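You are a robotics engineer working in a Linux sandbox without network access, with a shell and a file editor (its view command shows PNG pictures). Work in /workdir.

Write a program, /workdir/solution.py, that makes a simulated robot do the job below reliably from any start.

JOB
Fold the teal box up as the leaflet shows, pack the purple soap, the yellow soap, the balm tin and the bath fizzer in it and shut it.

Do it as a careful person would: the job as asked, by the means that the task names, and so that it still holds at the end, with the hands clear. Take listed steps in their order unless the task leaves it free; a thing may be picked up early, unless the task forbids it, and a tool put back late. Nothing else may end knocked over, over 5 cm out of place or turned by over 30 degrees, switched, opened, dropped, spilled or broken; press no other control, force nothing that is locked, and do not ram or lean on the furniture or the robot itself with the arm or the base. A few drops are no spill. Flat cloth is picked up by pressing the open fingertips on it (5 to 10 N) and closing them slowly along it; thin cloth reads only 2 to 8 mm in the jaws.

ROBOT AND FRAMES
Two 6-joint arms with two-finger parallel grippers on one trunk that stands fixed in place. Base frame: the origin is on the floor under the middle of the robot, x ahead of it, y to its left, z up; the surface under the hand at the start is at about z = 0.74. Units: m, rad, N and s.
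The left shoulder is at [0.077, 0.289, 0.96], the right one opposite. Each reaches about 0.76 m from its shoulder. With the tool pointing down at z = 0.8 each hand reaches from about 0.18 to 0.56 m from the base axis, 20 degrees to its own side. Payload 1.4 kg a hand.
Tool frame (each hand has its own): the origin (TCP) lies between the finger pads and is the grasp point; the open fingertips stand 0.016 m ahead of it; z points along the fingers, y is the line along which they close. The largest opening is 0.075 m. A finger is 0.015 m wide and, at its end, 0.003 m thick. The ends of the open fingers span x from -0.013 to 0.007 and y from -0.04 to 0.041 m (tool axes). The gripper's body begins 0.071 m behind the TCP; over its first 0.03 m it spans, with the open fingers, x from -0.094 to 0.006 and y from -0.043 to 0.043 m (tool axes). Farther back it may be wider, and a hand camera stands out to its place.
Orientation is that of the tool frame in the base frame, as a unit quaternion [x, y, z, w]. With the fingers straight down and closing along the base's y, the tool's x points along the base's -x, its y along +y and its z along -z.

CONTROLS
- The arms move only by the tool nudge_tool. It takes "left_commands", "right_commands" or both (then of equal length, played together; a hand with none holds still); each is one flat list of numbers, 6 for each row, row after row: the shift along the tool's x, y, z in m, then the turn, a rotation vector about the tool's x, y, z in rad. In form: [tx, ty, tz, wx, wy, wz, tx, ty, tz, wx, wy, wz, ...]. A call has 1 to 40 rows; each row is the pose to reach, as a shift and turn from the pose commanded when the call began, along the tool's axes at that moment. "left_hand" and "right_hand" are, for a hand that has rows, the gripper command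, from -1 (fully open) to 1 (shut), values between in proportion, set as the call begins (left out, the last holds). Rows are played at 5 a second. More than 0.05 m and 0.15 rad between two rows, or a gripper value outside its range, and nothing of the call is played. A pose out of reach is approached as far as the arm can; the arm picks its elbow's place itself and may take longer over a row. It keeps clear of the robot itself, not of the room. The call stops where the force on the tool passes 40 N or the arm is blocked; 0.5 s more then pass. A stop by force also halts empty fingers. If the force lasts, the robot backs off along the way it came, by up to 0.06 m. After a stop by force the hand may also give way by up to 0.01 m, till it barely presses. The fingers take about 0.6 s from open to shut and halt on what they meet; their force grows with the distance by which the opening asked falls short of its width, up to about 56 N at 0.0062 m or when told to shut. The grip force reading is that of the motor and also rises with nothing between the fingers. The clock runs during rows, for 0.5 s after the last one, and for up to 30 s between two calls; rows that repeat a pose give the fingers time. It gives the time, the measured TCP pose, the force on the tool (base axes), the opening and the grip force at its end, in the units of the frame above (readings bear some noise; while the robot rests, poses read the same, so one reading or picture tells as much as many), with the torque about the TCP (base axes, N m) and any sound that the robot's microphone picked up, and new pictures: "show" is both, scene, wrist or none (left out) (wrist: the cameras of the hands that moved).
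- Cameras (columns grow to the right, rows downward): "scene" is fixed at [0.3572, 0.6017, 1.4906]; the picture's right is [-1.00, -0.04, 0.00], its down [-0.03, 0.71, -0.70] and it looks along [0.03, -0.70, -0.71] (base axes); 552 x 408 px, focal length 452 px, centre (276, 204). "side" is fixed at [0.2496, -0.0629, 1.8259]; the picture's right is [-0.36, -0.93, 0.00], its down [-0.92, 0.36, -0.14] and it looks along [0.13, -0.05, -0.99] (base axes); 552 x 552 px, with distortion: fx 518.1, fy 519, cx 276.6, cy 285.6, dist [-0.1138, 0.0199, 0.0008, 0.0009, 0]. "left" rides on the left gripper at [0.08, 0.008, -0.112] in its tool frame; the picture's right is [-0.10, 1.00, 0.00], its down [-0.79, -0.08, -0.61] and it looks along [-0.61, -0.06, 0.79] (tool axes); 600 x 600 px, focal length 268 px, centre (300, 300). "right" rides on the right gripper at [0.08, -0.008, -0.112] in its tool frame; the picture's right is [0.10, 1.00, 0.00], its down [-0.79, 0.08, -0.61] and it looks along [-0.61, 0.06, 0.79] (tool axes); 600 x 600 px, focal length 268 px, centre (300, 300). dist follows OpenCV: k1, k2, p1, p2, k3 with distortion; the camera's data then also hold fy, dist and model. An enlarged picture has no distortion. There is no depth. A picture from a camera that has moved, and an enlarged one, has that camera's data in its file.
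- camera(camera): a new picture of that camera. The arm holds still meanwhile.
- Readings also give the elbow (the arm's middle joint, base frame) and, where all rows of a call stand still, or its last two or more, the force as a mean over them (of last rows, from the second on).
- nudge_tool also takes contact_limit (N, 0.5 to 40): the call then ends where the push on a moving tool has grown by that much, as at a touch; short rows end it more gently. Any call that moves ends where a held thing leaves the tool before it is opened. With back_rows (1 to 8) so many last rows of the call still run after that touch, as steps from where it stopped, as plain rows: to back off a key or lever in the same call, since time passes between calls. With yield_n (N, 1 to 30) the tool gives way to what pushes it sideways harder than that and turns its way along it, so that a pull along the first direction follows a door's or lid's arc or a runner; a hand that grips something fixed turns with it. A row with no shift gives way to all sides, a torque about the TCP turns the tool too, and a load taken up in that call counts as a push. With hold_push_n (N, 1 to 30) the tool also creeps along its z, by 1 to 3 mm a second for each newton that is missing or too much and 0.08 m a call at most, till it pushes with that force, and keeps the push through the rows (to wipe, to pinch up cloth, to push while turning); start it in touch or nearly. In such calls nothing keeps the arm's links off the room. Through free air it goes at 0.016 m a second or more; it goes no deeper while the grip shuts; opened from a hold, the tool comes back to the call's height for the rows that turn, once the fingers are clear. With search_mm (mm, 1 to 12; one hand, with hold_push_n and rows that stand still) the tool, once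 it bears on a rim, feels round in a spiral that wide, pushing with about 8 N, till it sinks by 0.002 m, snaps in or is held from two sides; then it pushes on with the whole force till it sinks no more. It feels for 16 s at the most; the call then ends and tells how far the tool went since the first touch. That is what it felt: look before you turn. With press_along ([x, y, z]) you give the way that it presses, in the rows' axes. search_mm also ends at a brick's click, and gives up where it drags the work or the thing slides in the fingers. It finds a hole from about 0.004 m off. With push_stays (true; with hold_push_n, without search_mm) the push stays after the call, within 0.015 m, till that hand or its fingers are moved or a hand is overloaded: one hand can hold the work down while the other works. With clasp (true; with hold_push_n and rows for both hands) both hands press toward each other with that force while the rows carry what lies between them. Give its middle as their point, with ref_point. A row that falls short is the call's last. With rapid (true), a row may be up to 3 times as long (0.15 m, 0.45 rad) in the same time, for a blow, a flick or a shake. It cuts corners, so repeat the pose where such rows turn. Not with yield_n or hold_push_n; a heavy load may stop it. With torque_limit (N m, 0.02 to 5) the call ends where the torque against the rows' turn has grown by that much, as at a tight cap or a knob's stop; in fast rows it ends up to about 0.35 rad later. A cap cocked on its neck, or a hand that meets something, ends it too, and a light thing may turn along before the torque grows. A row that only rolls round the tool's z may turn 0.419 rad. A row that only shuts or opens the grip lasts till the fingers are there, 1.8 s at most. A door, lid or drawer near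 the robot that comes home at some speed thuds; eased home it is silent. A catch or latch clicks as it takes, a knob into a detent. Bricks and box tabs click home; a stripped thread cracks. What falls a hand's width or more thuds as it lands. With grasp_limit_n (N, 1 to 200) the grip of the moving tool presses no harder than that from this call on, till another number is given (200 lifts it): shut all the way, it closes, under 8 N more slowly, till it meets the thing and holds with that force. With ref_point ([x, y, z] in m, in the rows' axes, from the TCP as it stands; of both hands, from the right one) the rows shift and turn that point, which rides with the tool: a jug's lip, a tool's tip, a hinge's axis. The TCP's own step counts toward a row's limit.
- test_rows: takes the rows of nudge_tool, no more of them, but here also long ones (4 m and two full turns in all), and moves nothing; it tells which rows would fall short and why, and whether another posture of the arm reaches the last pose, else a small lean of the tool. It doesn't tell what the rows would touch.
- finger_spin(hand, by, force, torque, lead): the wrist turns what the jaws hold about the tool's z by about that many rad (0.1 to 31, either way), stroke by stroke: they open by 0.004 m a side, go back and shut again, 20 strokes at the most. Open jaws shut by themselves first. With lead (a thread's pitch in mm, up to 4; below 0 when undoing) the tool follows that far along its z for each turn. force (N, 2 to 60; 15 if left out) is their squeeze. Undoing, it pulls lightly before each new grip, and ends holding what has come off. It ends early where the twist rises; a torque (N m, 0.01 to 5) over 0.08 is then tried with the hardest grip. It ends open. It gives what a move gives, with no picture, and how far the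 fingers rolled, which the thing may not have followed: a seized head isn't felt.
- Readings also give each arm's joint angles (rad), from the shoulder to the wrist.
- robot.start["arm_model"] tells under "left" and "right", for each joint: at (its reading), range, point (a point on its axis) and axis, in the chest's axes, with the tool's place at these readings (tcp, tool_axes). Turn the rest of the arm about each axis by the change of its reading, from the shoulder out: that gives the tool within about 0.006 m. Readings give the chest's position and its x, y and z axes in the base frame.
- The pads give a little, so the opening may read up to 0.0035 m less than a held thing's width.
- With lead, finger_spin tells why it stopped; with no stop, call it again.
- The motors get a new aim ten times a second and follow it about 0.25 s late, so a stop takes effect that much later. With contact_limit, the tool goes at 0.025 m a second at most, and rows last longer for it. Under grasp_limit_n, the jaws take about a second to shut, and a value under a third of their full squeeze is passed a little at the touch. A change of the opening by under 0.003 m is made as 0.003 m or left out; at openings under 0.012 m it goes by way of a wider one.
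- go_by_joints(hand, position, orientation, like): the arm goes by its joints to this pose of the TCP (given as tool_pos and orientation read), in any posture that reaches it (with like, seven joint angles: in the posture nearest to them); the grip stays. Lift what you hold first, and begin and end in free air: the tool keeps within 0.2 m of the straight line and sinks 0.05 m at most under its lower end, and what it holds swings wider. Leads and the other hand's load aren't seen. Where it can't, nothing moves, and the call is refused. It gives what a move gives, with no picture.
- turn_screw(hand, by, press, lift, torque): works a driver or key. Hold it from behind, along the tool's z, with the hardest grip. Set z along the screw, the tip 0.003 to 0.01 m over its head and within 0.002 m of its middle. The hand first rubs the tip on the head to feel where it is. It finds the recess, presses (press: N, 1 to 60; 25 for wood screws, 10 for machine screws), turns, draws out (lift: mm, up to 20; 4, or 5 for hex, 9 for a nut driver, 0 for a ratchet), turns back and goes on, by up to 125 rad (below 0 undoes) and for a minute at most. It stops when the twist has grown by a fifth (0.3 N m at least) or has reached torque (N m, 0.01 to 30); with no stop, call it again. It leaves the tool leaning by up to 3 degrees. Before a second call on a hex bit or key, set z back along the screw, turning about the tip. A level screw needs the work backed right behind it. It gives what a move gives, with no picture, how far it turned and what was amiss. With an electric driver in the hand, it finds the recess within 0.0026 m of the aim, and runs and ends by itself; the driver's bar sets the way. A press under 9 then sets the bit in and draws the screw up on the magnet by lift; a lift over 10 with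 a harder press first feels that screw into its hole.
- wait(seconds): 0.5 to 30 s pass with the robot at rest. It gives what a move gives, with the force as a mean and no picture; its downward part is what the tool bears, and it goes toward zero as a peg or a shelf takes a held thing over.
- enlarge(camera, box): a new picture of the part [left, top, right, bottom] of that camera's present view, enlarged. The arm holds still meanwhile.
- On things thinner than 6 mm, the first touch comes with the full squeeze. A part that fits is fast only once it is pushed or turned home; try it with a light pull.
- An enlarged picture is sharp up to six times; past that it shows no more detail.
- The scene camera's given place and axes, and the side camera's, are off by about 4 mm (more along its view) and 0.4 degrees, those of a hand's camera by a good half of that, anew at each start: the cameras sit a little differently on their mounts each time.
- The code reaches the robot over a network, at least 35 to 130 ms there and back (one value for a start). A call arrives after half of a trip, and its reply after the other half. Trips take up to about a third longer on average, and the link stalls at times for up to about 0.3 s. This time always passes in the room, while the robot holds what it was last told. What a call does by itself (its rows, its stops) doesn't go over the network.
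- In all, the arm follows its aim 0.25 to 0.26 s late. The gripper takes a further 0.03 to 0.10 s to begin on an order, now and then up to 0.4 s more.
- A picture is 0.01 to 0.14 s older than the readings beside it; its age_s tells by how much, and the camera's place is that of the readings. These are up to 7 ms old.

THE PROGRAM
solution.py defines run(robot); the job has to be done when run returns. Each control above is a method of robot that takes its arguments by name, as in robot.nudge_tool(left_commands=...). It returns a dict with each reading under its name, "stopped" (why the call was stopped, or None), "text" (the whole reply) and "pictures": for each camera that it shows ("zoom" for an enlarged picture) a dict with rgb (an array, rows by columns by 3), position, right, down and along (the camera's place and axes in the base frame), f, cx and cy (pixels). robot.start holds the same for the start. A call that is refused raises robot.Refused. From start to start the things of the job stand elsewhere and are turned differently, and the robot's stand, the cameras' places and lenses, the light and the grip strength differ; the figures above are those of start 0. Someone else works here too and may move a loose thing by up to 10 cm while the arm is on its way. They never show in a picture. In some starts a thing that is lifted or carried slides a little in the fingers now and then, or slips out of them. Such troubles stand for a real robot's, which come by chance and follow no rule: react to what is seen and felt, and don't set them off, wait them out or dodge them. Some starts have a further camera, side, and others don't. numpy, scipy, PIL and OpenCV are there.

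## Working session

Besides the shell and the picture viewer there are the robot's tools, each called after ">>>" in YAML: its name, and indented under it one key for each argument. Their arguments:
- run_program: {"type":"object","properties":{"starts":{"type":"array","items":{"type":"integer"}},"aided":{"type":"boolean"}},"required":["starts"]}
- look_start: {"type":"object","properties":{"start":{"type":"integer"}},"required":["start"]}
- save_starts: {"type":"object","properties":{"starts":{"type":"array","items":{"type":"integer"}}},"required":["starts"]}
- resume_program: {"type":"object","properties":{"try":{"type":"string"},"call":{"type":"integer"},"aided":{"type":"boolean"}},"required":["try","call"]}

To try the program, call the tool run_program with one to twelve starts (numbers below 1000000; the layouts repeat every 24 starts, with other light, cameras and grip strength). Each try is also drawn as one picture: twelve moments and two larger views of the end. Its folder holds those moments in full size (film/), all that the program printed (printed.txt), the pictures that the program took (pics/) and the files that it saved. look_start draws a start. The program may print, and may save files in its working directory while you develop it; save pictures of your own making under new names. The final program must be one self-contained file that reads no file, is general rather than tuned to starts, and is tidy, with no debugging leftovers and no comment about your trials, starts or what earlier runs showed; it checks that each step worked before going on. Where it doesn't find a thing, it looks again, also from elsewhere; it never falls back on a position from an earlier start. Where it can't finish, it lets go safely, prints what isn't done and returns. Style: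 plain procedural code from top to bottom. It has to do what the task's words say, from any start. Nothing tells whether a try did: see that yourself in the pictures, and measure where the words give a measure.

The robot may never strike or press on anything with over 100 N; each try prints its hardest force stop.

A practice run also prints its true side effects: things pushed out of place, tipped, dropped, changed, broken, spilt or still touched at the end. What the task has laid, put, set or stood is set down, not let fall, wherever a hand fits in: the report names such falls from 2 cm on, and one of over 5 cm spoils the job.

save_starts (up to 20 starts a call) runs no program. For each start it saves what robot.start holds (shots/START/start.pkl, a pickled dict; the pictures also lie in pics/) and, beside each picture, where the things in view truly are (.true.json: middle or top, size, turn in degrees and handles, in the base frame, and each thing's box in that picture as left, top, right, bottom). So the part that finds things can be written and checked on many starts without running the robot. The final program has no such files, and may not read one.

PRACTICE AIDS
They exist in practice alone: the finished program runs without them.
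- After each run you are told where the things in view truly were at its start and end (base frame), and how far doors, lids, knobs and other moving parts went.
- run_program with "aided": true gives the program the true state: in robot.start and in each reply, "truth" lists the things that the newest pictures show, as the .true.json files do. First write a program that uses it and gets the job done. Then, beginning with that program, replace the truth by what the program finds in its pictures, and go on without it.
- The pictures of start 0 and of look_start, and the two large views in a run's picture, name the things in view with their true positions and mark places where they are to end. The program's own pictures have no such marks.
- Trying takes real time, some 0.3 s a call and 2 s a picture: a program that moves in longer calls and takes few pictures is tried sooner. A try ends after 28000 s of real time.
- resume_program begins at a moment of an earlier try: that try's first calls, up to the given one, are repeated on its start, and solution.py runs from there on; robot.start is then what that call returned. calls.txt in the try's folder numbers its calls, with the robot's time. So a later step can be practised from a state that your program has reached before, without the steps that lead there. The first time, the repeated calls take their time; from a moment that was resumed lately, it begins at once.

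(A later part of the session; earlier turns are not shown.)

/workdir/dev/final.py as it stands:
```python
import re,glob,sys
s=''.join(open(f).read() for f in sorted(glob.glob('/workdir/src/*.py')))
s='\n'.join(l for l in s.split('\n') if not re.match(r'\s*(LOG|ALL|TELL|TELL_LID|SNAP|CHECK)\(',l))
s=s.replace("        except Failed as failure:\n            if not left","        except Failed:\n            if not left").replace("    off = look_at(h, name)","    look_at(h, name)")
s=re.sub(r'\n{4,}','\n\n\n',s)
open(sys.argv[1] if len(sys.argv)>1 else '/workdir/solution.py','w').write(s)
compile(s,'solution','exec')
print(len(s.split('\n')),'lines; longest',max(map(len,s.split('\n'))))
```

```bash
cd /workdir && sed -n 900,1513p /tmp/final.py
```

```text
    move({h: astride(OPEN, -2, 0.06)})
    S.folds[name] = 15


def fold_over(h, name, width, along, camera, hold, far, seconds):
    """Take a creased flap up by its edge, fold it to `far` degrees and keep it there; it springs back to over half."""
    g, F, gap, start = OTHER[h], hinge(name, along), 0.026, S.folds[name]
    edge, top = polar(width, start)
    past, height = polar(0.68 * width, min(110, far - 10))
    level, flex = np.clip(top - 0.014, 0, height), -0.003

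    def finger(y, z, force=(0, 0)):
        return at_hinge(h, F, camera, 14, (y, z), gap / 2, force)

    def fingertip():
        return in_hinge(h, F, gap / 2)

    def on_edge(angle):
        """The fingertip rises with the edge, so that their friction helps it along and doesn't jam it."""
        y, z = polar(width, angle)
        return finger(y - 0.004, min(z - top + level, height), (-6, np.interp(angle, [15, 35, 55, 75], [0, 2, 2, 1])))

    move({h: finger(edge + 0.011, 0.06), g: pin(g, hold, 0.07)}, {h: gap, g: SHUT}, by_joints=True)
    move({h: [finger(edge + 0.011, level + 0.012), finger(edge + 0.01, level)], g: [pin(g, hold, 0.012), pin(g, hold)]},
         step=0.018)
    move({h: finger(edge + 0.009, level, (0, 0 if level else -1.5)), g: pin(g, hold, 0, 26)}, step=0.012, linger=1)
    if not level:
        move({h: finger(edge - 0.002, 0, (-4, -1.5))}, step=0.01, linger=1)
        flex = np.clip(fingertip()[0] - edge, -0.009, 0.003)
    F = shifted(F, flex * F[:3, 1])
    if start < 50:
        move({h: [on_edge(angle) for angle in np.linspace(start, 75, 7)]}, step=0.006)
        if not -0.8 * width < fingertip()[0] < 0.45 * width:
            raise Failed(f'the {name} does not come up')
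    for force in np.arange(5 if start < 50 else 2, 10.5):  # in small steps, lest the soft arm leap over the flap
        move({h: finger(max(past, min(0, fingertip()[0] - 0.004)), height, (-force, 0))}, step=0.012)
        if fingertip()[0] < past + 0.001:
            break
    if not -0.8 * width < fingertip()[0] < past + 0.004:
        raise Failed(f'the {name} does not go over')
    y, z = fingertip()
    radius, force = np.hypot(y, z), max(4.5, -0.9 * felt(h) @ F[:3, 1])
    move({h: [finger(*polar(radius, a), polar(force, a + 90)) for a in np.linspace(np.degrees(np.arctan2(z, y)), far, 5)[1:]]},
         step=0.01)
    pause(seconds)
    S.folds[name] = 0.57 * far
    clear = polar(width, S.folds[name])[0] + 0.014
    move({h: [finger(*polar(radius, a)) for a in np.linspace(far, S.folds[name], 4)[1:]] + [finger(clear, height), finger(clear, 0.06)],
          g: [pin(g, hold, 0, 26)] * 3 + [pin(g, hold), pin(g, hold, 0.05)]}, step=0.02)
    seen = locate(take_views(), [name])
    if not seen:
        find_box(name)


# ---------------------------------------------------------------- the sides and their ears

def on_base(h):
    """Where a hand holds the base down, out of the other hand's way."""
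    return own_side(h, spot(0, 0.058, Rx(-22) @ DOWN))


def crease_side(h):
    name = h + ' side'
    place_box(FLAT_PLACE, 0.02, name)
    if S.folds[name] < 10:
        crease(name, 0.043, -0.02 if h == 'left' else 0.03, 180)


def fold_side(h):
    name = h + ' side'
    place_box(FLAT_PLACE, 0.035, name)
    if S.folds[name] < 7:
        crease_side(h)
        find_box(name)
    fold_over(h, name, 0.043, 0, 180, on_base(OTHER[h]), 142, 8)
    if S.folds[name] < 68:
        raise Failed(f'the {name} does not stay up')


def ear_pose(h, end, angle, force=0.0, clear=0.0, height=0.0):
    """The shut fingertips low against the outer face of an ear at this angle; `end` is -1 in front and 1 behind."""
    c, s = cos_sin(angle)
    out, inward = np.array([end * c, -s, 0]), np.array([-end * s, -c, 0])
    place = [end * 0.0733, 0.0925, 0.012 + height] + 0.037 * out - (HALF + 0.005 + clear) * inward
    roll = np.interp(angle, [0, 60], [-122, -135]) if end < 0 else np.interp(angle, [0, 90], [-50, 20])
    R = Rx(-np.interp(angle, [30, 110], [28, 14])) @ Rz(roll) @ DOWN
    B = box_frame()
    return pressing(h, B @ own_side(h, pose(R, place - R @ TIP)), B[:3, :3] @ (force * inward * [1, SIGN[h], 1]))


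def fold_ears(h):
    """Push a side's ears in, far enough for them to stay across the box."""
    g, ears = OTHER[h], {1: h + ' back ear', -1: h + ' front ear'}
    place_box(FLAT_PLACE, 0.025, h + ' side', *ears.values())
    hold = on_base(g)
    move({g: pin(g, hold, 0.07)}, {g: SHUT, h: SHUT}, by_joints=True)
    move({g: [pin(g, hold, 0.015), pin(g, hold), pin(g, hold, 0, 15)]}, step=0.015)
    for end in [end for end, name in ears.items() if S.folds[name] < 72]:
        move({h: ear_pose(h, end, 0, 0, 0.02, 0.06)}, by_joints=True)
        move({h: ear_pose(h, end, 0, 0, 0.02)}, step=0.02)
        move({h: [ear_pose(h, end, angle, np.interp(angle, [0, 25, 55], [1, 2.5, 1]))
                  for angle in (0, 12, 25, 40, 55, 70, 85, 100, 115, 138 if end > 0 else 145)]}, step=0.016)
        pause(4)
        move({h: [ear_pose(h, end, angle, 0, 0.003) for angle in (115, 95, 75)]
              + [ear_pose(h, end, 65, 0, 0.008, 0.06)]}, step=0.02)
        S.folds[ears[end]] = 85
    move({g: [pin(g, hold), pin(g, hold, 0.07)]}, step=0.02)
    find_box(h + ' side', *ears.values())
    if min(S.folds[name] for name in ears.values()) < 65:
        raise Failed(f'the {h} ears do not stay in')


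# ---------------------------------------------------------------- the front wall

BEHIND_FRONT = spot(0.0315, 0.012, TURNED @ Rx(-28) @ DOWN)  # where the left hand holds the base of the turned box


def front(lean, place, outward=0.0, force=(0, 0)):
    """The right hand's aim at the front crease of the turned box."""
    return at_hinge('right', hinge('front'), 180, lean, place, outward, force)


def crease_front():
    """Hold the front wall down and tip the box up over it until the crease between them gives."""
    place_box(TURNED_PLACE, 0.013, 'left side', 'right side', 'front')
    if S.folds['front'] > 7:
        return
    F, hold = hinge('front'), spot(-0.0915, 0.008, TURNED @ Rx(30) @ DOWN)
    move({'right': pin('right', hold, 0.07)}, {'right': SHUT}, by_joints=True)
    grip_wall('left', on_wall('left', 'left side', 0.04, 90, 90 - S.folds['left side']), 14)
    move({'right': [pin('right', hold, 0.012), pin('right', hold), pin('right', hold, 0, 18)]}, step=0.015)
    grip = aimed('left')

    def tipped(angle, force=0):
        G = F @ pose(Rx(-angle), 0) @ np.linalg.inv(F)
        upright = pose(Ry(0.85 * angle * np.sign(F[:3, 0] @ grip[:3, 1])), 0)
        return pressing('left', G @ grip @ upright, force * G[:3, 2])

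    move({'left': [tipped(a, n) for a, n in ((10, 1.5), (20, 3), (28, 3.5), (36, 3))]}, step=0.012)
    pause(2)
    move({'left': [tipped(a) for a in (30, 20, 12)]}, step=0.015)
    move({'left': [tipped(a) for a in (9, 6, 3, 0)],
          'right': [pin('right', hold, 0, 3)] + [pin('right', hold, z) for z in (0.004, 0.01, 0.07)]}, step=0.015)
    let_go('left')
    S.folds['front'] = 10
    find_box('front')
    if S.folds['front'] < 6:
        raise Failed('the front wall could not be creased')


def crease_top():
    """Lift the front flap, grip it down to the wall's top and bend it there by lowering the wall again."""
    place_box(TURNED_PLACE, 0.025, 'front', 'top')
    if S.folds['top'] > 14:
        return
    gap = 0.04

    def at_top(angle, lean, lift=0.0):
        return front(lean, polar(0.044, angle), force=polar(lift, angle + 90))

    move({'right': front(35, (0.106, 0.05), gap / 2), 'left': pin('left', BEHIND_FRONT, 0.07)},
         {'right': gap, 'left': SHUT}, by_joints=True)
    move({'right': [front(35, (0.104, 0.012), gap / 2), front(35, (0.102, 0.001), gap / 2)],
          'left': [pin('left', BEHIND_FRONT, 0.012), pin('left', BEHIND_FRONT)]}, step=0.018)
    move({'right': front(35, (0.084, 0.001), gap / 2, (-1, 0)), 'left': pin('left', BEHIND_FRONT, 0, 18)}, step=0.012)
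    move({'right': [front(35, polar(r, a), gap / 2, polar(2, a + 90)) for r, a in ((0.072, 10), (0.058, 28), (0.046, 48))]},
         step=0.014)
    move({'right': at_top(55, 35, 2)}, {'right': 0.016}, step=0.008)
    move({}, {'right': SHUT}, linger=3, grasp_limit_n=50)
    if jaws('right') < 0.001:
        raise Failed('the front flap is not between the fingers')
    move({'right': [at_top(55, lean, lift) for lean, lift in ((22, -1), (10, -3), (0, -4), (-8, -3))]}, step=0.014, linger=2)
    move({'right': [at_top(42, -10, -2), at_top(26, -12, -3), at_top(12, -14, -4), at_top(5, -15, -6)]}, step=0.01)
    pause(4)
    move({'right': [at_top(20, -8), at_top(40, -10, 1), at_top(60, -13, 3), at_top(30, 10)]}, step=0.012)
    move({}, {'right': gap}, linger=2, grasp_limit_n=200)
    move({'right': front(10, (0.05, 0.1)), 'left': [pin('left', BEHIND_FRONT), pin('left', BEHIND_FRONT, 0.07)]}, step=0.025)
    S.folds.update(front=20, top=50)
    find_box('front', 'top')
    if S.folds['front'] + S.folds['top'] < 45:
        raise Failed('the top of the front wall could not be creased')


def leading(gap, lean, place, force=(0, 0)):
    """The right hand's aim with its inner fingertip at this place."""
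    return front(lean, place, -gap / 2 - 0.002, force)


def roll_front():
    """With the inner finger, push the front wall up, its flap over the ears and the inner wall down behind them.

    The flap takes the ears along as it presses the sides upright; easing off lets them spring back to the wall."""
    gap = 0.05
    move({'right': leading(gap, 10, (0.075, 0.09)), 'left': pin('left', BEHIND_FRONT, 0.07)},
         {'right': gap, 'left': SHUT}, by_joints=True)
    move({'right': [leading(gap, 10, (0.07, z)) for z in (0.06, 0.035, 0.022)],
          'left': [pin('left', BEHIND_FRONT, 0.012), pin('left', BEHIND_FRONT), pin('left', BEHIND_FRONT, 0, 18)]}, step=0.015)
    move({'right': [leading(gap, 10, polar(0.045, angle), polar(n, angle + 90))
                    for angle, n in ((28, 0), (45, 2), (62, 3), (80, 3.5))]}, step=0.012)
    push_along('right', [leading(gap, 10, place) for place in ((-0.004, 0.05), (-0.016, 0.054), (-0.028, 0.052))], 6, 0.008)
    move({'right': [leading(gap, 5, (-0.029, 0.047), (0, -7)), leading(gap, 0, (-0.029, 0.041), (0, -10))]}, step=0.006, linger=1)
    for ease in (0.044, 0.047, 0.05, 0.05):
        if in_hinge('right', hinge('front'))[1] < 0.03:
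            break
        move({'right': leading(gap, 0, (-0.029, ease), (-1, -0.5))}, step=0.008, linger=3)
        move({'right': [leading(gap, 0, (-0.03, z), (0, -n)) for z, n in ((0.04, 8), (0.036, 15))]}, step=0.006, linger=2)
    push_along('right', [leading(gap, 0, (-0.032, z)) for z in (0.02, 0.01, 0.002)], 12, 0.008)
    move({'right': leading(gap, 0, (-0.029, 0), (2.5, -8))}, step=0.006, linger=1)
    floor = in_hinge('right', hinge('front'))[1]
    if floor > 0.014:
        raise Failed('the inner wall does not go down')
    move({'right': leading(gap, 0, (-0.027, floor + 0.007), (3, 1))}, step=0.008, linger=1)
    return floor


def seat_front(floor):
    """Pinch the inner wall upright, then ease the grip and push: the sliding fingers take the tabs into their slots."""
    middle = -0.005
    for height in (0.007, 0.013, 0.01, 0.007, 0.013, 0.01):
        move({'right': front(0, (middle, floor + height))}, {'right': SHUT}, linger=5, grasp_limit_n=200)
        if jaws('right') < 0.006:
            raise Failed('the inner wall is not between the fingers')
        if jaws('right') < 0.0105:
            move({}, {'right': SHUT}, linger=5, grasp_limit_n=14)
            move({'right': front(0, in_hinge('right', hinge('front')), force=(0, -21))}, step=0.004, linger=2)
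            relax('right')
        if S.clicks:
            return
        middle = in_hinge('right', hinge('front'))[0]
        move({}, {'right': jaws('right') + 0.006}, linger=1, grasp_limit_n=200)
        move({'right': front(0, (middle, floor + 0.012))}, step=0.012)


def press_front():
    """Press the latched wall home from above."""
    middle = in_hinge('right', hinge('front'))[0]
    move({}, {'right': 0.022}, linger=1, grasp_limit_n=200)
    move({'right': front(0, (middle, 0.056))}, step=0.02)
    move({}, {'right': SHUT}, linger=2)
    settle({'right': front(0, (middle - 0.001, 0.054))})
    move({'right': [front(0, (middle - 0.001, 0.044), force=(0, -n)) for n in (0, 8, 16, 24)]}, step=0.008, linger=2)
    move({'right': [front(0, (middle - 0.001, 0.047)), front(0, (middle, 0.1))]}, step=0.02)


def lock_front():
    place_box(TURNED_PLACE, 0.025, 'front', 'top', 'inner')
    S.folds.update(front=50, top=52, inner=25)
    floor = roll_front()
    S.clicks = 0
    seat_front(floor)
    press_front()
    move({'left': [pin('left', BEHIND_FRONT), pin('left', BEHIND_FRONT, 0.09)]}, step=0.02)
    S.folds.update({name: 90 for h in HANDS for name in ('front', 'top', 'inner', h + ' side', h + ' front ear')})
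    find_box('front')
    if S.folds['front'] < 78:
        raise Failed('the front wall does not stay up')


# ---------------------------------------------------------------- moving the things

PAD = np.array([-0.003, 0.0, 0.009])  # the middle of a grip on a thing, in the tool frame
PARKING = {'left': [(0.29, 0.44), (0.39, 0.44), (0.29, 0.54), (0.39, 0.54)],
           'right': [(0.28, -0.37), (0.38, -0.37), (0.28, -0.47), (0.38, -0.47)]}
SLOTS = {'left': [(0.031, 0.042), (0.031, -0.034)], 'right': [(-0.02, 0.042), (-0.02, -0.034)]}


def find_thing(name):
    """Look for a thing from above both sides of the table, and from elsewhere if it isn't there."""
    for R, place in ((DOWN, (0.38, 0.30, 0.97)), (Ry(-30) @ DOWN, (0.49, 0.18, 0.95)),
                     (Rz(-60) @ DOWN, (0.32, 0.42, 0.94)), (Rz(-90) @ DOWN, (0.36, 0.15, 0.94)),
                     (Rz(40) @ Ry(-20) @ DOWN, (0.46, 0.36, 0.95)), (DOWN, (0.42, 0.12, 0.93)),
                     (DOWN, (0.30, 0.14, 0.95))):
        seen = spot_things(views_from(R, place))
        S.things.update(seen)
        if name in seen:
            return
    raise Failed(f'the {name} was not found')


def grasp(place, camera, lean, height=0.0):
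    """The fingers round a thing at this place, with the camera toward `camera` degrees."""
    R = Rz(camera - 180) @ DOWN @ Ry(lean)
    return pose(R, [place[0], place[1], TABLE + 0.014 + height] - R @ PAD)


def best_camera(h, name, place, lean, aligned):
    """The cost and the camera's direction of the handiest grasp at a place; `aligned` keeps it along the yaw."""
    inward = 180 + np.degrees(np.arctan2(place[1] - 0.3 * SIGN[h], place[0] - 0.06))
    rolls = (np.degrees(place[2]) - inward + 90) % 180 - 90 + np.array([-180, 0, 180]) if aligned else range(-120, 121, 10)

    def cost(roll):
        M = grasp(place, inward + roll, lean)
        margin = min(reach_margin(h, M), reach_margin(h, shifted(M, [0, 0, 0.07])))
        ahead = apply(M, [CAMERA, BODY])[:, 0]
        tips = apply(M, [[0, 0.043, 0], [0, -0.043, 0]])[:, :2]
        room = min([np.linalg.norm(tips - p[:2], axis=1).min() for n, p in S.things.items() if n != name] + [0.05])
< truncated lines 297-298 >
... ahead.min()) + 0.05 - room) + 100 * (h == 'right') * max(0, ahead.max() - 0.48))

    return min((cost(roll), inward + roll) for roll in rolls)


def plan_carry(h, name, goal, packing):
    """The lean of the hand and the camera's directions at the start and at the goal."""
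    plans = []
    for lean in (0,) if packing else (0, 15, -15, 30, -30):
        first = best_camera(h, name, S.things[name], lean, THINGS[name].long)
        last = best_camera(h, name, goal, lean, THINGS[name].long or packing)
        plans.append((first[0] + last[0] + 0.1 * abs(lean), lean, first[1], last[1]))
    return min(plans)[1:]


def look_at(h, name):
    """Measure a thing from where the hand hovers, or else search for it. Tells how far it is from where it was."""
    place = S.things[name]
    seen = spot_things(take_views([h]))
    S.things.update(seen)
    if name not in seen:
        rise([h], 0.1)
        find_thing(name)
        return np.inf
    return np.linalg.norm(seen[name][:2] - place[:2])


def lay_flat(h, M):
    """Grip a soap that stands on its edge at this pose, and tip it onto its face."""
    move({h: M}, step=0.02)
    move({}, {h: SHUT}, linger=3, grasp_limit_n=15)
    tipped = max((M @ pose(Rx(angle), PAD - Rx(angle) @ PAD) for angle in (45, -45)), key=lambda T: reach_margin(h, T))
    move({h: tipped}, step=0.02)
    move({}, {h: 0.045}, linger=2, grasp_limit_n=200)
    move({h: shifted(tipped, -0.06 * tipped[:3, 2])}, step=0.015)


def pick_up(h, name, goal, packing):
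    """Look at the thing from close by and grip it. Gives the plan for carrying it."""
    for height, slack in ((0.07, 0.015), (0.042, 0.008)):
        lean, camera, last = plan_carry(h, name, goal, packing)
        move({h: grasp(S.things[name], camera, lean, height)}, {h: OPEN}, by_joints=True, linger=1)
        if look_at(h, name) > slack:
            raise Failed(f'the {name} has been moved')
    if S.on_edge[name]:
        lay_flat(h, grasp(S.things[name], camera, lean, 0.018))
        raise Failed(f'the {name} stood on its edge')
    move({h: grasp(S.things[name], camera, lean)}, step=0.02, linger=1)
    if apply(where(h), PAD)[2] > TABLE + 0.021:
        raise Failed(f'the fingers did not come down round the {name}')
    move({}, {h: SHUT}, linger=3, grasp_limit_n=15)
    if abs(jaws(h) - THINGS[name].width) > 0.006:
        raise Failed(f'the {name} is not between the fingers')
    return lean, camera, last


def carry(h, name, goal, gate=None):
    """Carry a thing low over the table and set it down at the goal (x, y, yaw).

    A gate is the way into the box: a point outside it, a point inside it and the height between them."""
    lean, first, last = pick_up(h, name, goal, gate is not None)
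    start, steps = S.things[name], np.linspace(0, 1, 9)
    places = start[:2] + steps[:, None] * ((gate[0] if gate else goal)[:2] - start[:2])
    crowded = any(np.linalg.norm(places - p[:2], axis=1).min() < 0.08 for n, p in S.things.items() if n != name)
    path = [grasp(p, first + t * (last - first), lean, 0.034 if crowded else 0.014) for p, t in zip(places, steps)]
    if gate:
        path += [grasp(p, last, lean, gate[2]) for p in (gate[0], gate[0], gate[1], goal)]
    move({h: path}, step=0.025)
    move({h: grasp(goal, last, lean, 0.002 if gate else -0.001)}, step=0.012, linger=1)
    move({}, {h: THINGS[name].width + 0.011}, linger=1, grasp_limit_n=200)
    move({h: grasp(goal, last, lean, 0.08)}, step=0.025)
    S.things[name] = goal
    move({}, {h: OPEN}, linger=1)
    look_at(h, name)


def parked(name):
    x, y, _ = S.things[name]
    return x < 0.42 and (y > 0.41 or y < -0.34)


def park(name):
    """Move a thing to the side, out of the way of the box."""
    if name not in S.things:
        find_thing(name)
    if not parked(name):
        h = 'left' if S.things[name][1] > 0 else 'right'
        others = np.array([p[:2] for n, p in S.things.items() if n != name] + [(0, 0)])
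        place = max(PARKING[h], key=lambda p: min(0.09, np.linalg.norm(others - p, axis=1).min()))
        carry(h, name, np.array([*place, 0.0]))
        go_home()
    if not parked(name):
        raise Failed(f'the {name} could not be moved aside')


def packed(name):
    x, y, _ = apply(np.linalg.inv(box_frame()), [*S.things[name][:2], TABLE])
    return abs(x) < 0.05 and abs(y) < 0.065


def pack(name):
    """Put a thing in a free quarter of the box: over the front wall from the right, between the ears from the left."""
    place_box(TURNED_PLACE, 0.025)
    if not packed(name):
        B, h = box_frame(), 'left' if S.things[name][1] > S.place[1] else 'right'
        others = np.array([p[:2] for n, p in S.things.items() if n != name])
        x, y = max(SLOTS[h] + SLOTS[OTHER[h]],
                   key=lambda p: min(0.045, np.linalg.norm(others - apply(B, [*p, 0])[:2], axis=1).min()))
        lane, height = (0, 0.036) if h == 'left' else (y, 0.05)
        goal = np.array([*apply(B, [x, y, 0])[:2], S.place[2] + np.pi / 2])
        move({OTHER[h]: aside(OTHER[h])}, by_joints=True)
        carry(h, name, goal, (apply(B, [0.125 * SIGN[h], lane, 0]), apply(B, [x, lane, 0]), height))
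    if not packed(name):
        raise Failed(f'the {name} is not in the box')


# ---------------------------------------------------------------- the lid

# For each flap of the lid: where the box has to lie; the flap's width, the place along its crease and the direction of the
# left hand's camera, for creasing and for folding; where the right hand holds the lid, how far and how long the flap is
# folded; and the least angle at which it must stay. The wings have to pass the sides by themselves; the tuck keeps some spring.
LID_FLAPS = {
    'right wing': SimpleNamespace(place=TURNED_PLACE + [-0.011, 0, 0], crease=(0.034, -0.2, 90), edge=(0.034, -0.21, 270),
                                  fold=(spot(0.15, 0.055, TURNED @ Rx(28) @ Rz(120) @ DOWN), 166, 5), least=86),
    'left wing': SimpleNamespace(place=TURNED_PLACE + [0.002, -0.005, 0], crease=(0.034, 0.22, 90), edge=(0.034, 0.22, 90),
                                 fold=(spot(0.155, -0.06, TURNED @ Rx(28) @ Rz(30) @ DOWN), 166, 5), least=86),
    'tuck': SimpleNamespace(place=TURNED_PLACE, crease=(0.035, 0, 180), edge=(0.035, 0, 180),
                            fold=(spot(0.165, 0, TURNED @ Rx(25) @ DOWN), 114, 0.5), least=45)}
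TUCK_GAP = 0.034  # the right hand's opening while it works on the lid


def fold_flap(name):
    flap = LID_FLAPS[name]
    place_box(flap.place, 0.016, name, about=0.2)
    if S.folds[name] < 10:
        crease(name, *flap.crease)
        place_box(flap.place, 0.016, name, about=0.2)
    move({'right': aside('right'), 'left': pose(Rz(flap.edge[2] - 180) @ DOWN, (0.38, 0.18, 0.9))}, by_joints=True)
    fold_over('left', name, *flap.edge, *flap.fold)
    move({'right': aside('right')}, by_joints=True)
    if S.folds[name] < flap.least:
        raise Failed(f'the {name} does not stay in')


def crease_back():
    """Lift the lid by its tuck to break the back wall's crease. A pull keeps the lid's own crease straight."""
    place_box(TURNED_PLACE, 0.02, 'tuck', 'back', 'lid')
    if S.folds['back'] > 13:
        return
    hold = spot(0.066, 0.012, TURNED @ Rx(10) @ Rz(-12) @ DOWN)
    move({'right': pin('right', hold, 0.06)}, {'right': SHUT}, by_joints=True)
    grip_wall('left', on_wall('left', 'tuck', 0, 180, 35), 28)
    S.folds.update(back=0, lid=0)
    F, grip = hinge('back'), on_wall('left', 'tuck', 0, 180, 35)

    def swung(angle, pull=0):
        tip = apply(F @ pose(Rx(angle), 0) @ np.linalg.inv(F), apply(grip, TIP))
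        R = turn(np.radians(0.65 * angle) * F[:3, 0]) @ grip[:3, :3]
        return pressing('left', pose(R, tip - R @ TIP), F[:3, :3] @ [0, *polar(pull, angle + 14)])

    move({'right': [pin('right', hold, 0.012), pin('right', hold), pin('right', hold, 0, 24)]}, step=0.015)
    move({'left': [swung(angle, pull) for angle, pull in ((8, 3), (18, 8), (30, 10), (42, 10), (55, 7))]}, step=0.012)
    pause(2.5)
    move({'left': [swung(45, 2), swung(30), swung(18)]}, step=0.02)
    move({'right': [pin('right', hold), pin('right', hold, 0.07)]}, step=0.015)
    move({}, {'left': 0.05}, linger=2, grasp_limit_n=200)
    move({'left': shifted(aimed('left'), [0, 0, 0.06])})
    S.folds.update(back=18, tuck=50)
    find_box('back', 'lid')
    if S.folds['back'] < 13:
        raise Failed('the back wall could not be creased')


def behind(lean, place, force=(0, 0)):
    """The left hand's aim at the back crease of the turned box."""
    return at_hinge('left', hinge('back'), 180, lean, place, 0, force)


def push_lid_over():
    """Lift the lid that lies back, and the back wall with it, and push on until the lid's crease gives."""
    move({'left': [behind(lean, (y, z), (-n, 0)) for lean, y, z, n in (
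        (60, 0.125, 0.05, 0), (60, 0.09, 0.075, 0.5), (58, 0.05, 0.087, 1), (52, 0.02, 0.088, 1.2),
        (45, -0.005, 0.086, 1.5))]}, step=0.013)
    push_along('left', [behind(lean, (y, z)) for lean, y, z in (
        (40, -0.018, 0.082), (36, -0.028, 0.078), (36, -0.038, 0.075), (36, -0.046, 0.072))], 8)
    move({'left': behind(36, (in_hinge('left', hinge('back'))[0] - 0.002, 0.069), (-0.5, -2))}, step=0.01)


def push_back_wall():
    """Under a lid that is creased already, push on the wall itself; else the wings would come down on the ears."""
    move({'left': [behind(lean, (y, z), (-n, 0)) for lean, y, z, n in (
        (60, 0.06, 0.02, 0), (50, 0.025, 0.031, 0.5), (45, 0.008, 0.037, 1.5), (40, 0, 0.038, 3))]}, step=0.013, linger=1)
    move({'left': [behind(36, (-0.004, 0.05), (-2.5, 0)), behind(36, (-0.012, 0.052), (-1, -2))]}, step=0.008, linger=1)


def raise_lid():
    """Get under the lid and stand the back wall up, with the right hand as a stop in front."""
    move({'left': behind(45, (0.23, 0.13)), 'right': front(35, (0.008, 0.07))}, {h: SHUT for h in HANDS}, by_joints=True)
    move({'left': [behind(60, place) for place in ((0.235, 0.03), (0.2, 0.012), (0.16, 0.015))],
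          'right': [front(35, (0.008, 0.012)), front(35, (0.008, 0)), front(35, (0.008, 0), force=(0, -20))]}, step=0.02)
    if S.folds['back'] + S.folds['lid'] > 70:
        push_back_wall()
    else:
        push_lid_over()
    move({'right': [front(35, (0.008, 0.002)), front(25, (0.035, 0.02)), front(15, (0.035, 0.07))]}, step=0.02)
    move({'right': front(15, (0.04, 0.13))}, {'right': TUCK_GAP})
    S.folds.update(back=90, lid=55, tuck=50)
    look('right', 'lid')
    if not 25 < S.folds['lid'] < 75:
        raise Failed('the lid does not lean over the box')


def tuck_in():
    """With the left hand as a stop behind the box, lead the tuck in behind the inner wall."""
    def on_tuck(tilt, slope, clear=0.0, force=0.0):
        """The outer fingertip on the tuck, the lid `tilt` degrees above level and the tuck `slope` degrees below."""
        corner = [-0.153, 0.044 + clear] + polar(0.143, tilt)
        lean = np.degrees(np.arcsin((polar(0.023, tilt + slope)[1] + HALF) / (TUCK_GAP + 0.002))) - tilt + 9
        return front(lean, corner + polar(0.023, -slope) + polar(HALF, 90 - slope), TUCK_GAP / 2, (-force, 0))

    move({'right': [on_tuck(32, 22, 0.06), on_tuck(46, 8, 0.02), on_tuck(46, 8, 0.004)]}, step=0.02)
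    move({'right': [on_tuck(40, 16), on_tuck(33, 27), on_tuck(26, 42, 0, 0.5)]}, step=0.01)
    move({'left': [behind(30, (0, 0.075)), behind(20, (0.025, 0.055)), behind(10, (0.02, 0.012)), behind(8, (0.006, 0.008))]},
         step=0.015)
    settle({'left': behind(8, (0.006, 0.008))})
    move({'left': [behind(8, (0.006, 0)), behind(8, (0.006, 0), (0, -20))]}, step=0.012)
    for tilt, slope in ((25, 52), (25, 66), (23, 80), (20, 88), (17, 92), (14, 94)):
        push_along('right', [on_tuck(tilt, slope, 0, 1)], 5.5, 0.008)
        if np.linalg.norm(felt('right')[:2]) > 8:
            raise Failed('the tuck does not give')
    gap = TUCK_GAP + 0.006
    move({'right': [front(lean, (y, 0.051), gap / 2, (-n, -1)) for lean, y, n in ((26, -0.017, 3), (16, -0.012, 1.5), (6, -0.006, 0))]},
         {'right': gap}, step=0.01, linger=1)
    press_lid()
    move({'left': [behind(8, (0.009, 0.002)), behind(8, (0.03, 0.03)), behind(15, (0.09, 0.1))]}, step=0.015)


def on_lid(height):
    """The right hand's inner fingertip over the lid's front edge."""
    return leading(jaws('right'), 12, (-0.026, height))


def press_lid():
    """Press the lid's front edge down, and keep it there while its creases settle. Tells whether it went all the way."""
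    move({'right': on_lid(0.051)}, step=0.008)
    push_along('right', [on_lid(z) for z in (0.047, 0.045, 0.043, 0.043)], 10, 0.005)
    down = np.linalg.norm(felt('right')) < 8
    pause(8)
    move({'right': on_lid(0.11)}, step=0.015)
    return down


def measure_lid():
    """Tell from above whether the lid lies back, stands or is down. Gives the angle by which it is open."""
    views = views_from(DOWN, (0.30, 0.2, 0.95))
    states = [{**S.folds, 'back': back, 'lid': lid, 'tuck': tuck} for back, lid, tuck in
              ((14, 6, 50), (30, 15, 50), (50, 28, 50), (52, 49, 55), (89, 78, 94), (89, 91, 90))]
    S.folds = max(states, key=lambda folds: cover(views, folds))
    find_box(*(['lid'] if S.folds['back'] > 80 else ['back', 'lid']))
    return 180 - S.folds['back'] - S.folds['lid']


def shut_box():
    if measure_lid() > 30:
        place_box(TURNED_PLACE, 0.03, 'back', 'lid')
        raise_lid()
        tuck_in()
        if measure_lid() > 30:
            raise Failed('the lid springs open')
    move({'left': aside('left')}, {'right': 0.05}, by_joints=True)
    move({'right': on_lid(0.13)}, by_joints=True)
    if not press_lid() or measure_lid() > 5:
        raise Failed('the lid does not stay shut')


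# ---------------------------------------------------------------- the job

def clear_table():
    persist(find_blank)
    for name in sorted(THINGS, key=lambda n: -abs(S.things.get(n, [0, 1])[1])):
        persist(park, name, tries=8)


def fold_tray():
    for step in (crease_side, fold_side, fold_ears):
        for h in HANDS:
            persist(step, h, tries=6)
    for step in (crease_front, crease_top, lock_front):
        persist(step)


def pack_things():
    for name in sorted(THINGS, key=lambda n: abs(S.things[n][1])):
        persist(pack, name, tries=8)
    S.things = {}


def shut_lid():
    for name in LID_FLAPS:
        persist(fold_flap, name, tries=7)
    persist(crease_back)
    persist(shut_box)


def run(robot):
    begin(robot)
    stages = {'making room': clear_table, 'folding the box up': fold_tray, 'packing the things': pack_things,
              'shutting the box': shut_lid}
    for done, stage in enumerate(stages.values()):
        try:
            stage()
        except Failed as failure:
            back_off()
            print(f'Stopped because {failure}. Not done: {", ".join(list(stages)[done:])}.')
            return
    print('The box is folded, packed and shut.')
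```

```bash
cd /workdir && python3 dev/final.py && grep -n "truth\|LOG\|TELL\|SNAP\|CHECK\|open(\|pickle" solution.py; cp solution.py dev/final_v1.py
```

```text
1513 lines; longest 136
```

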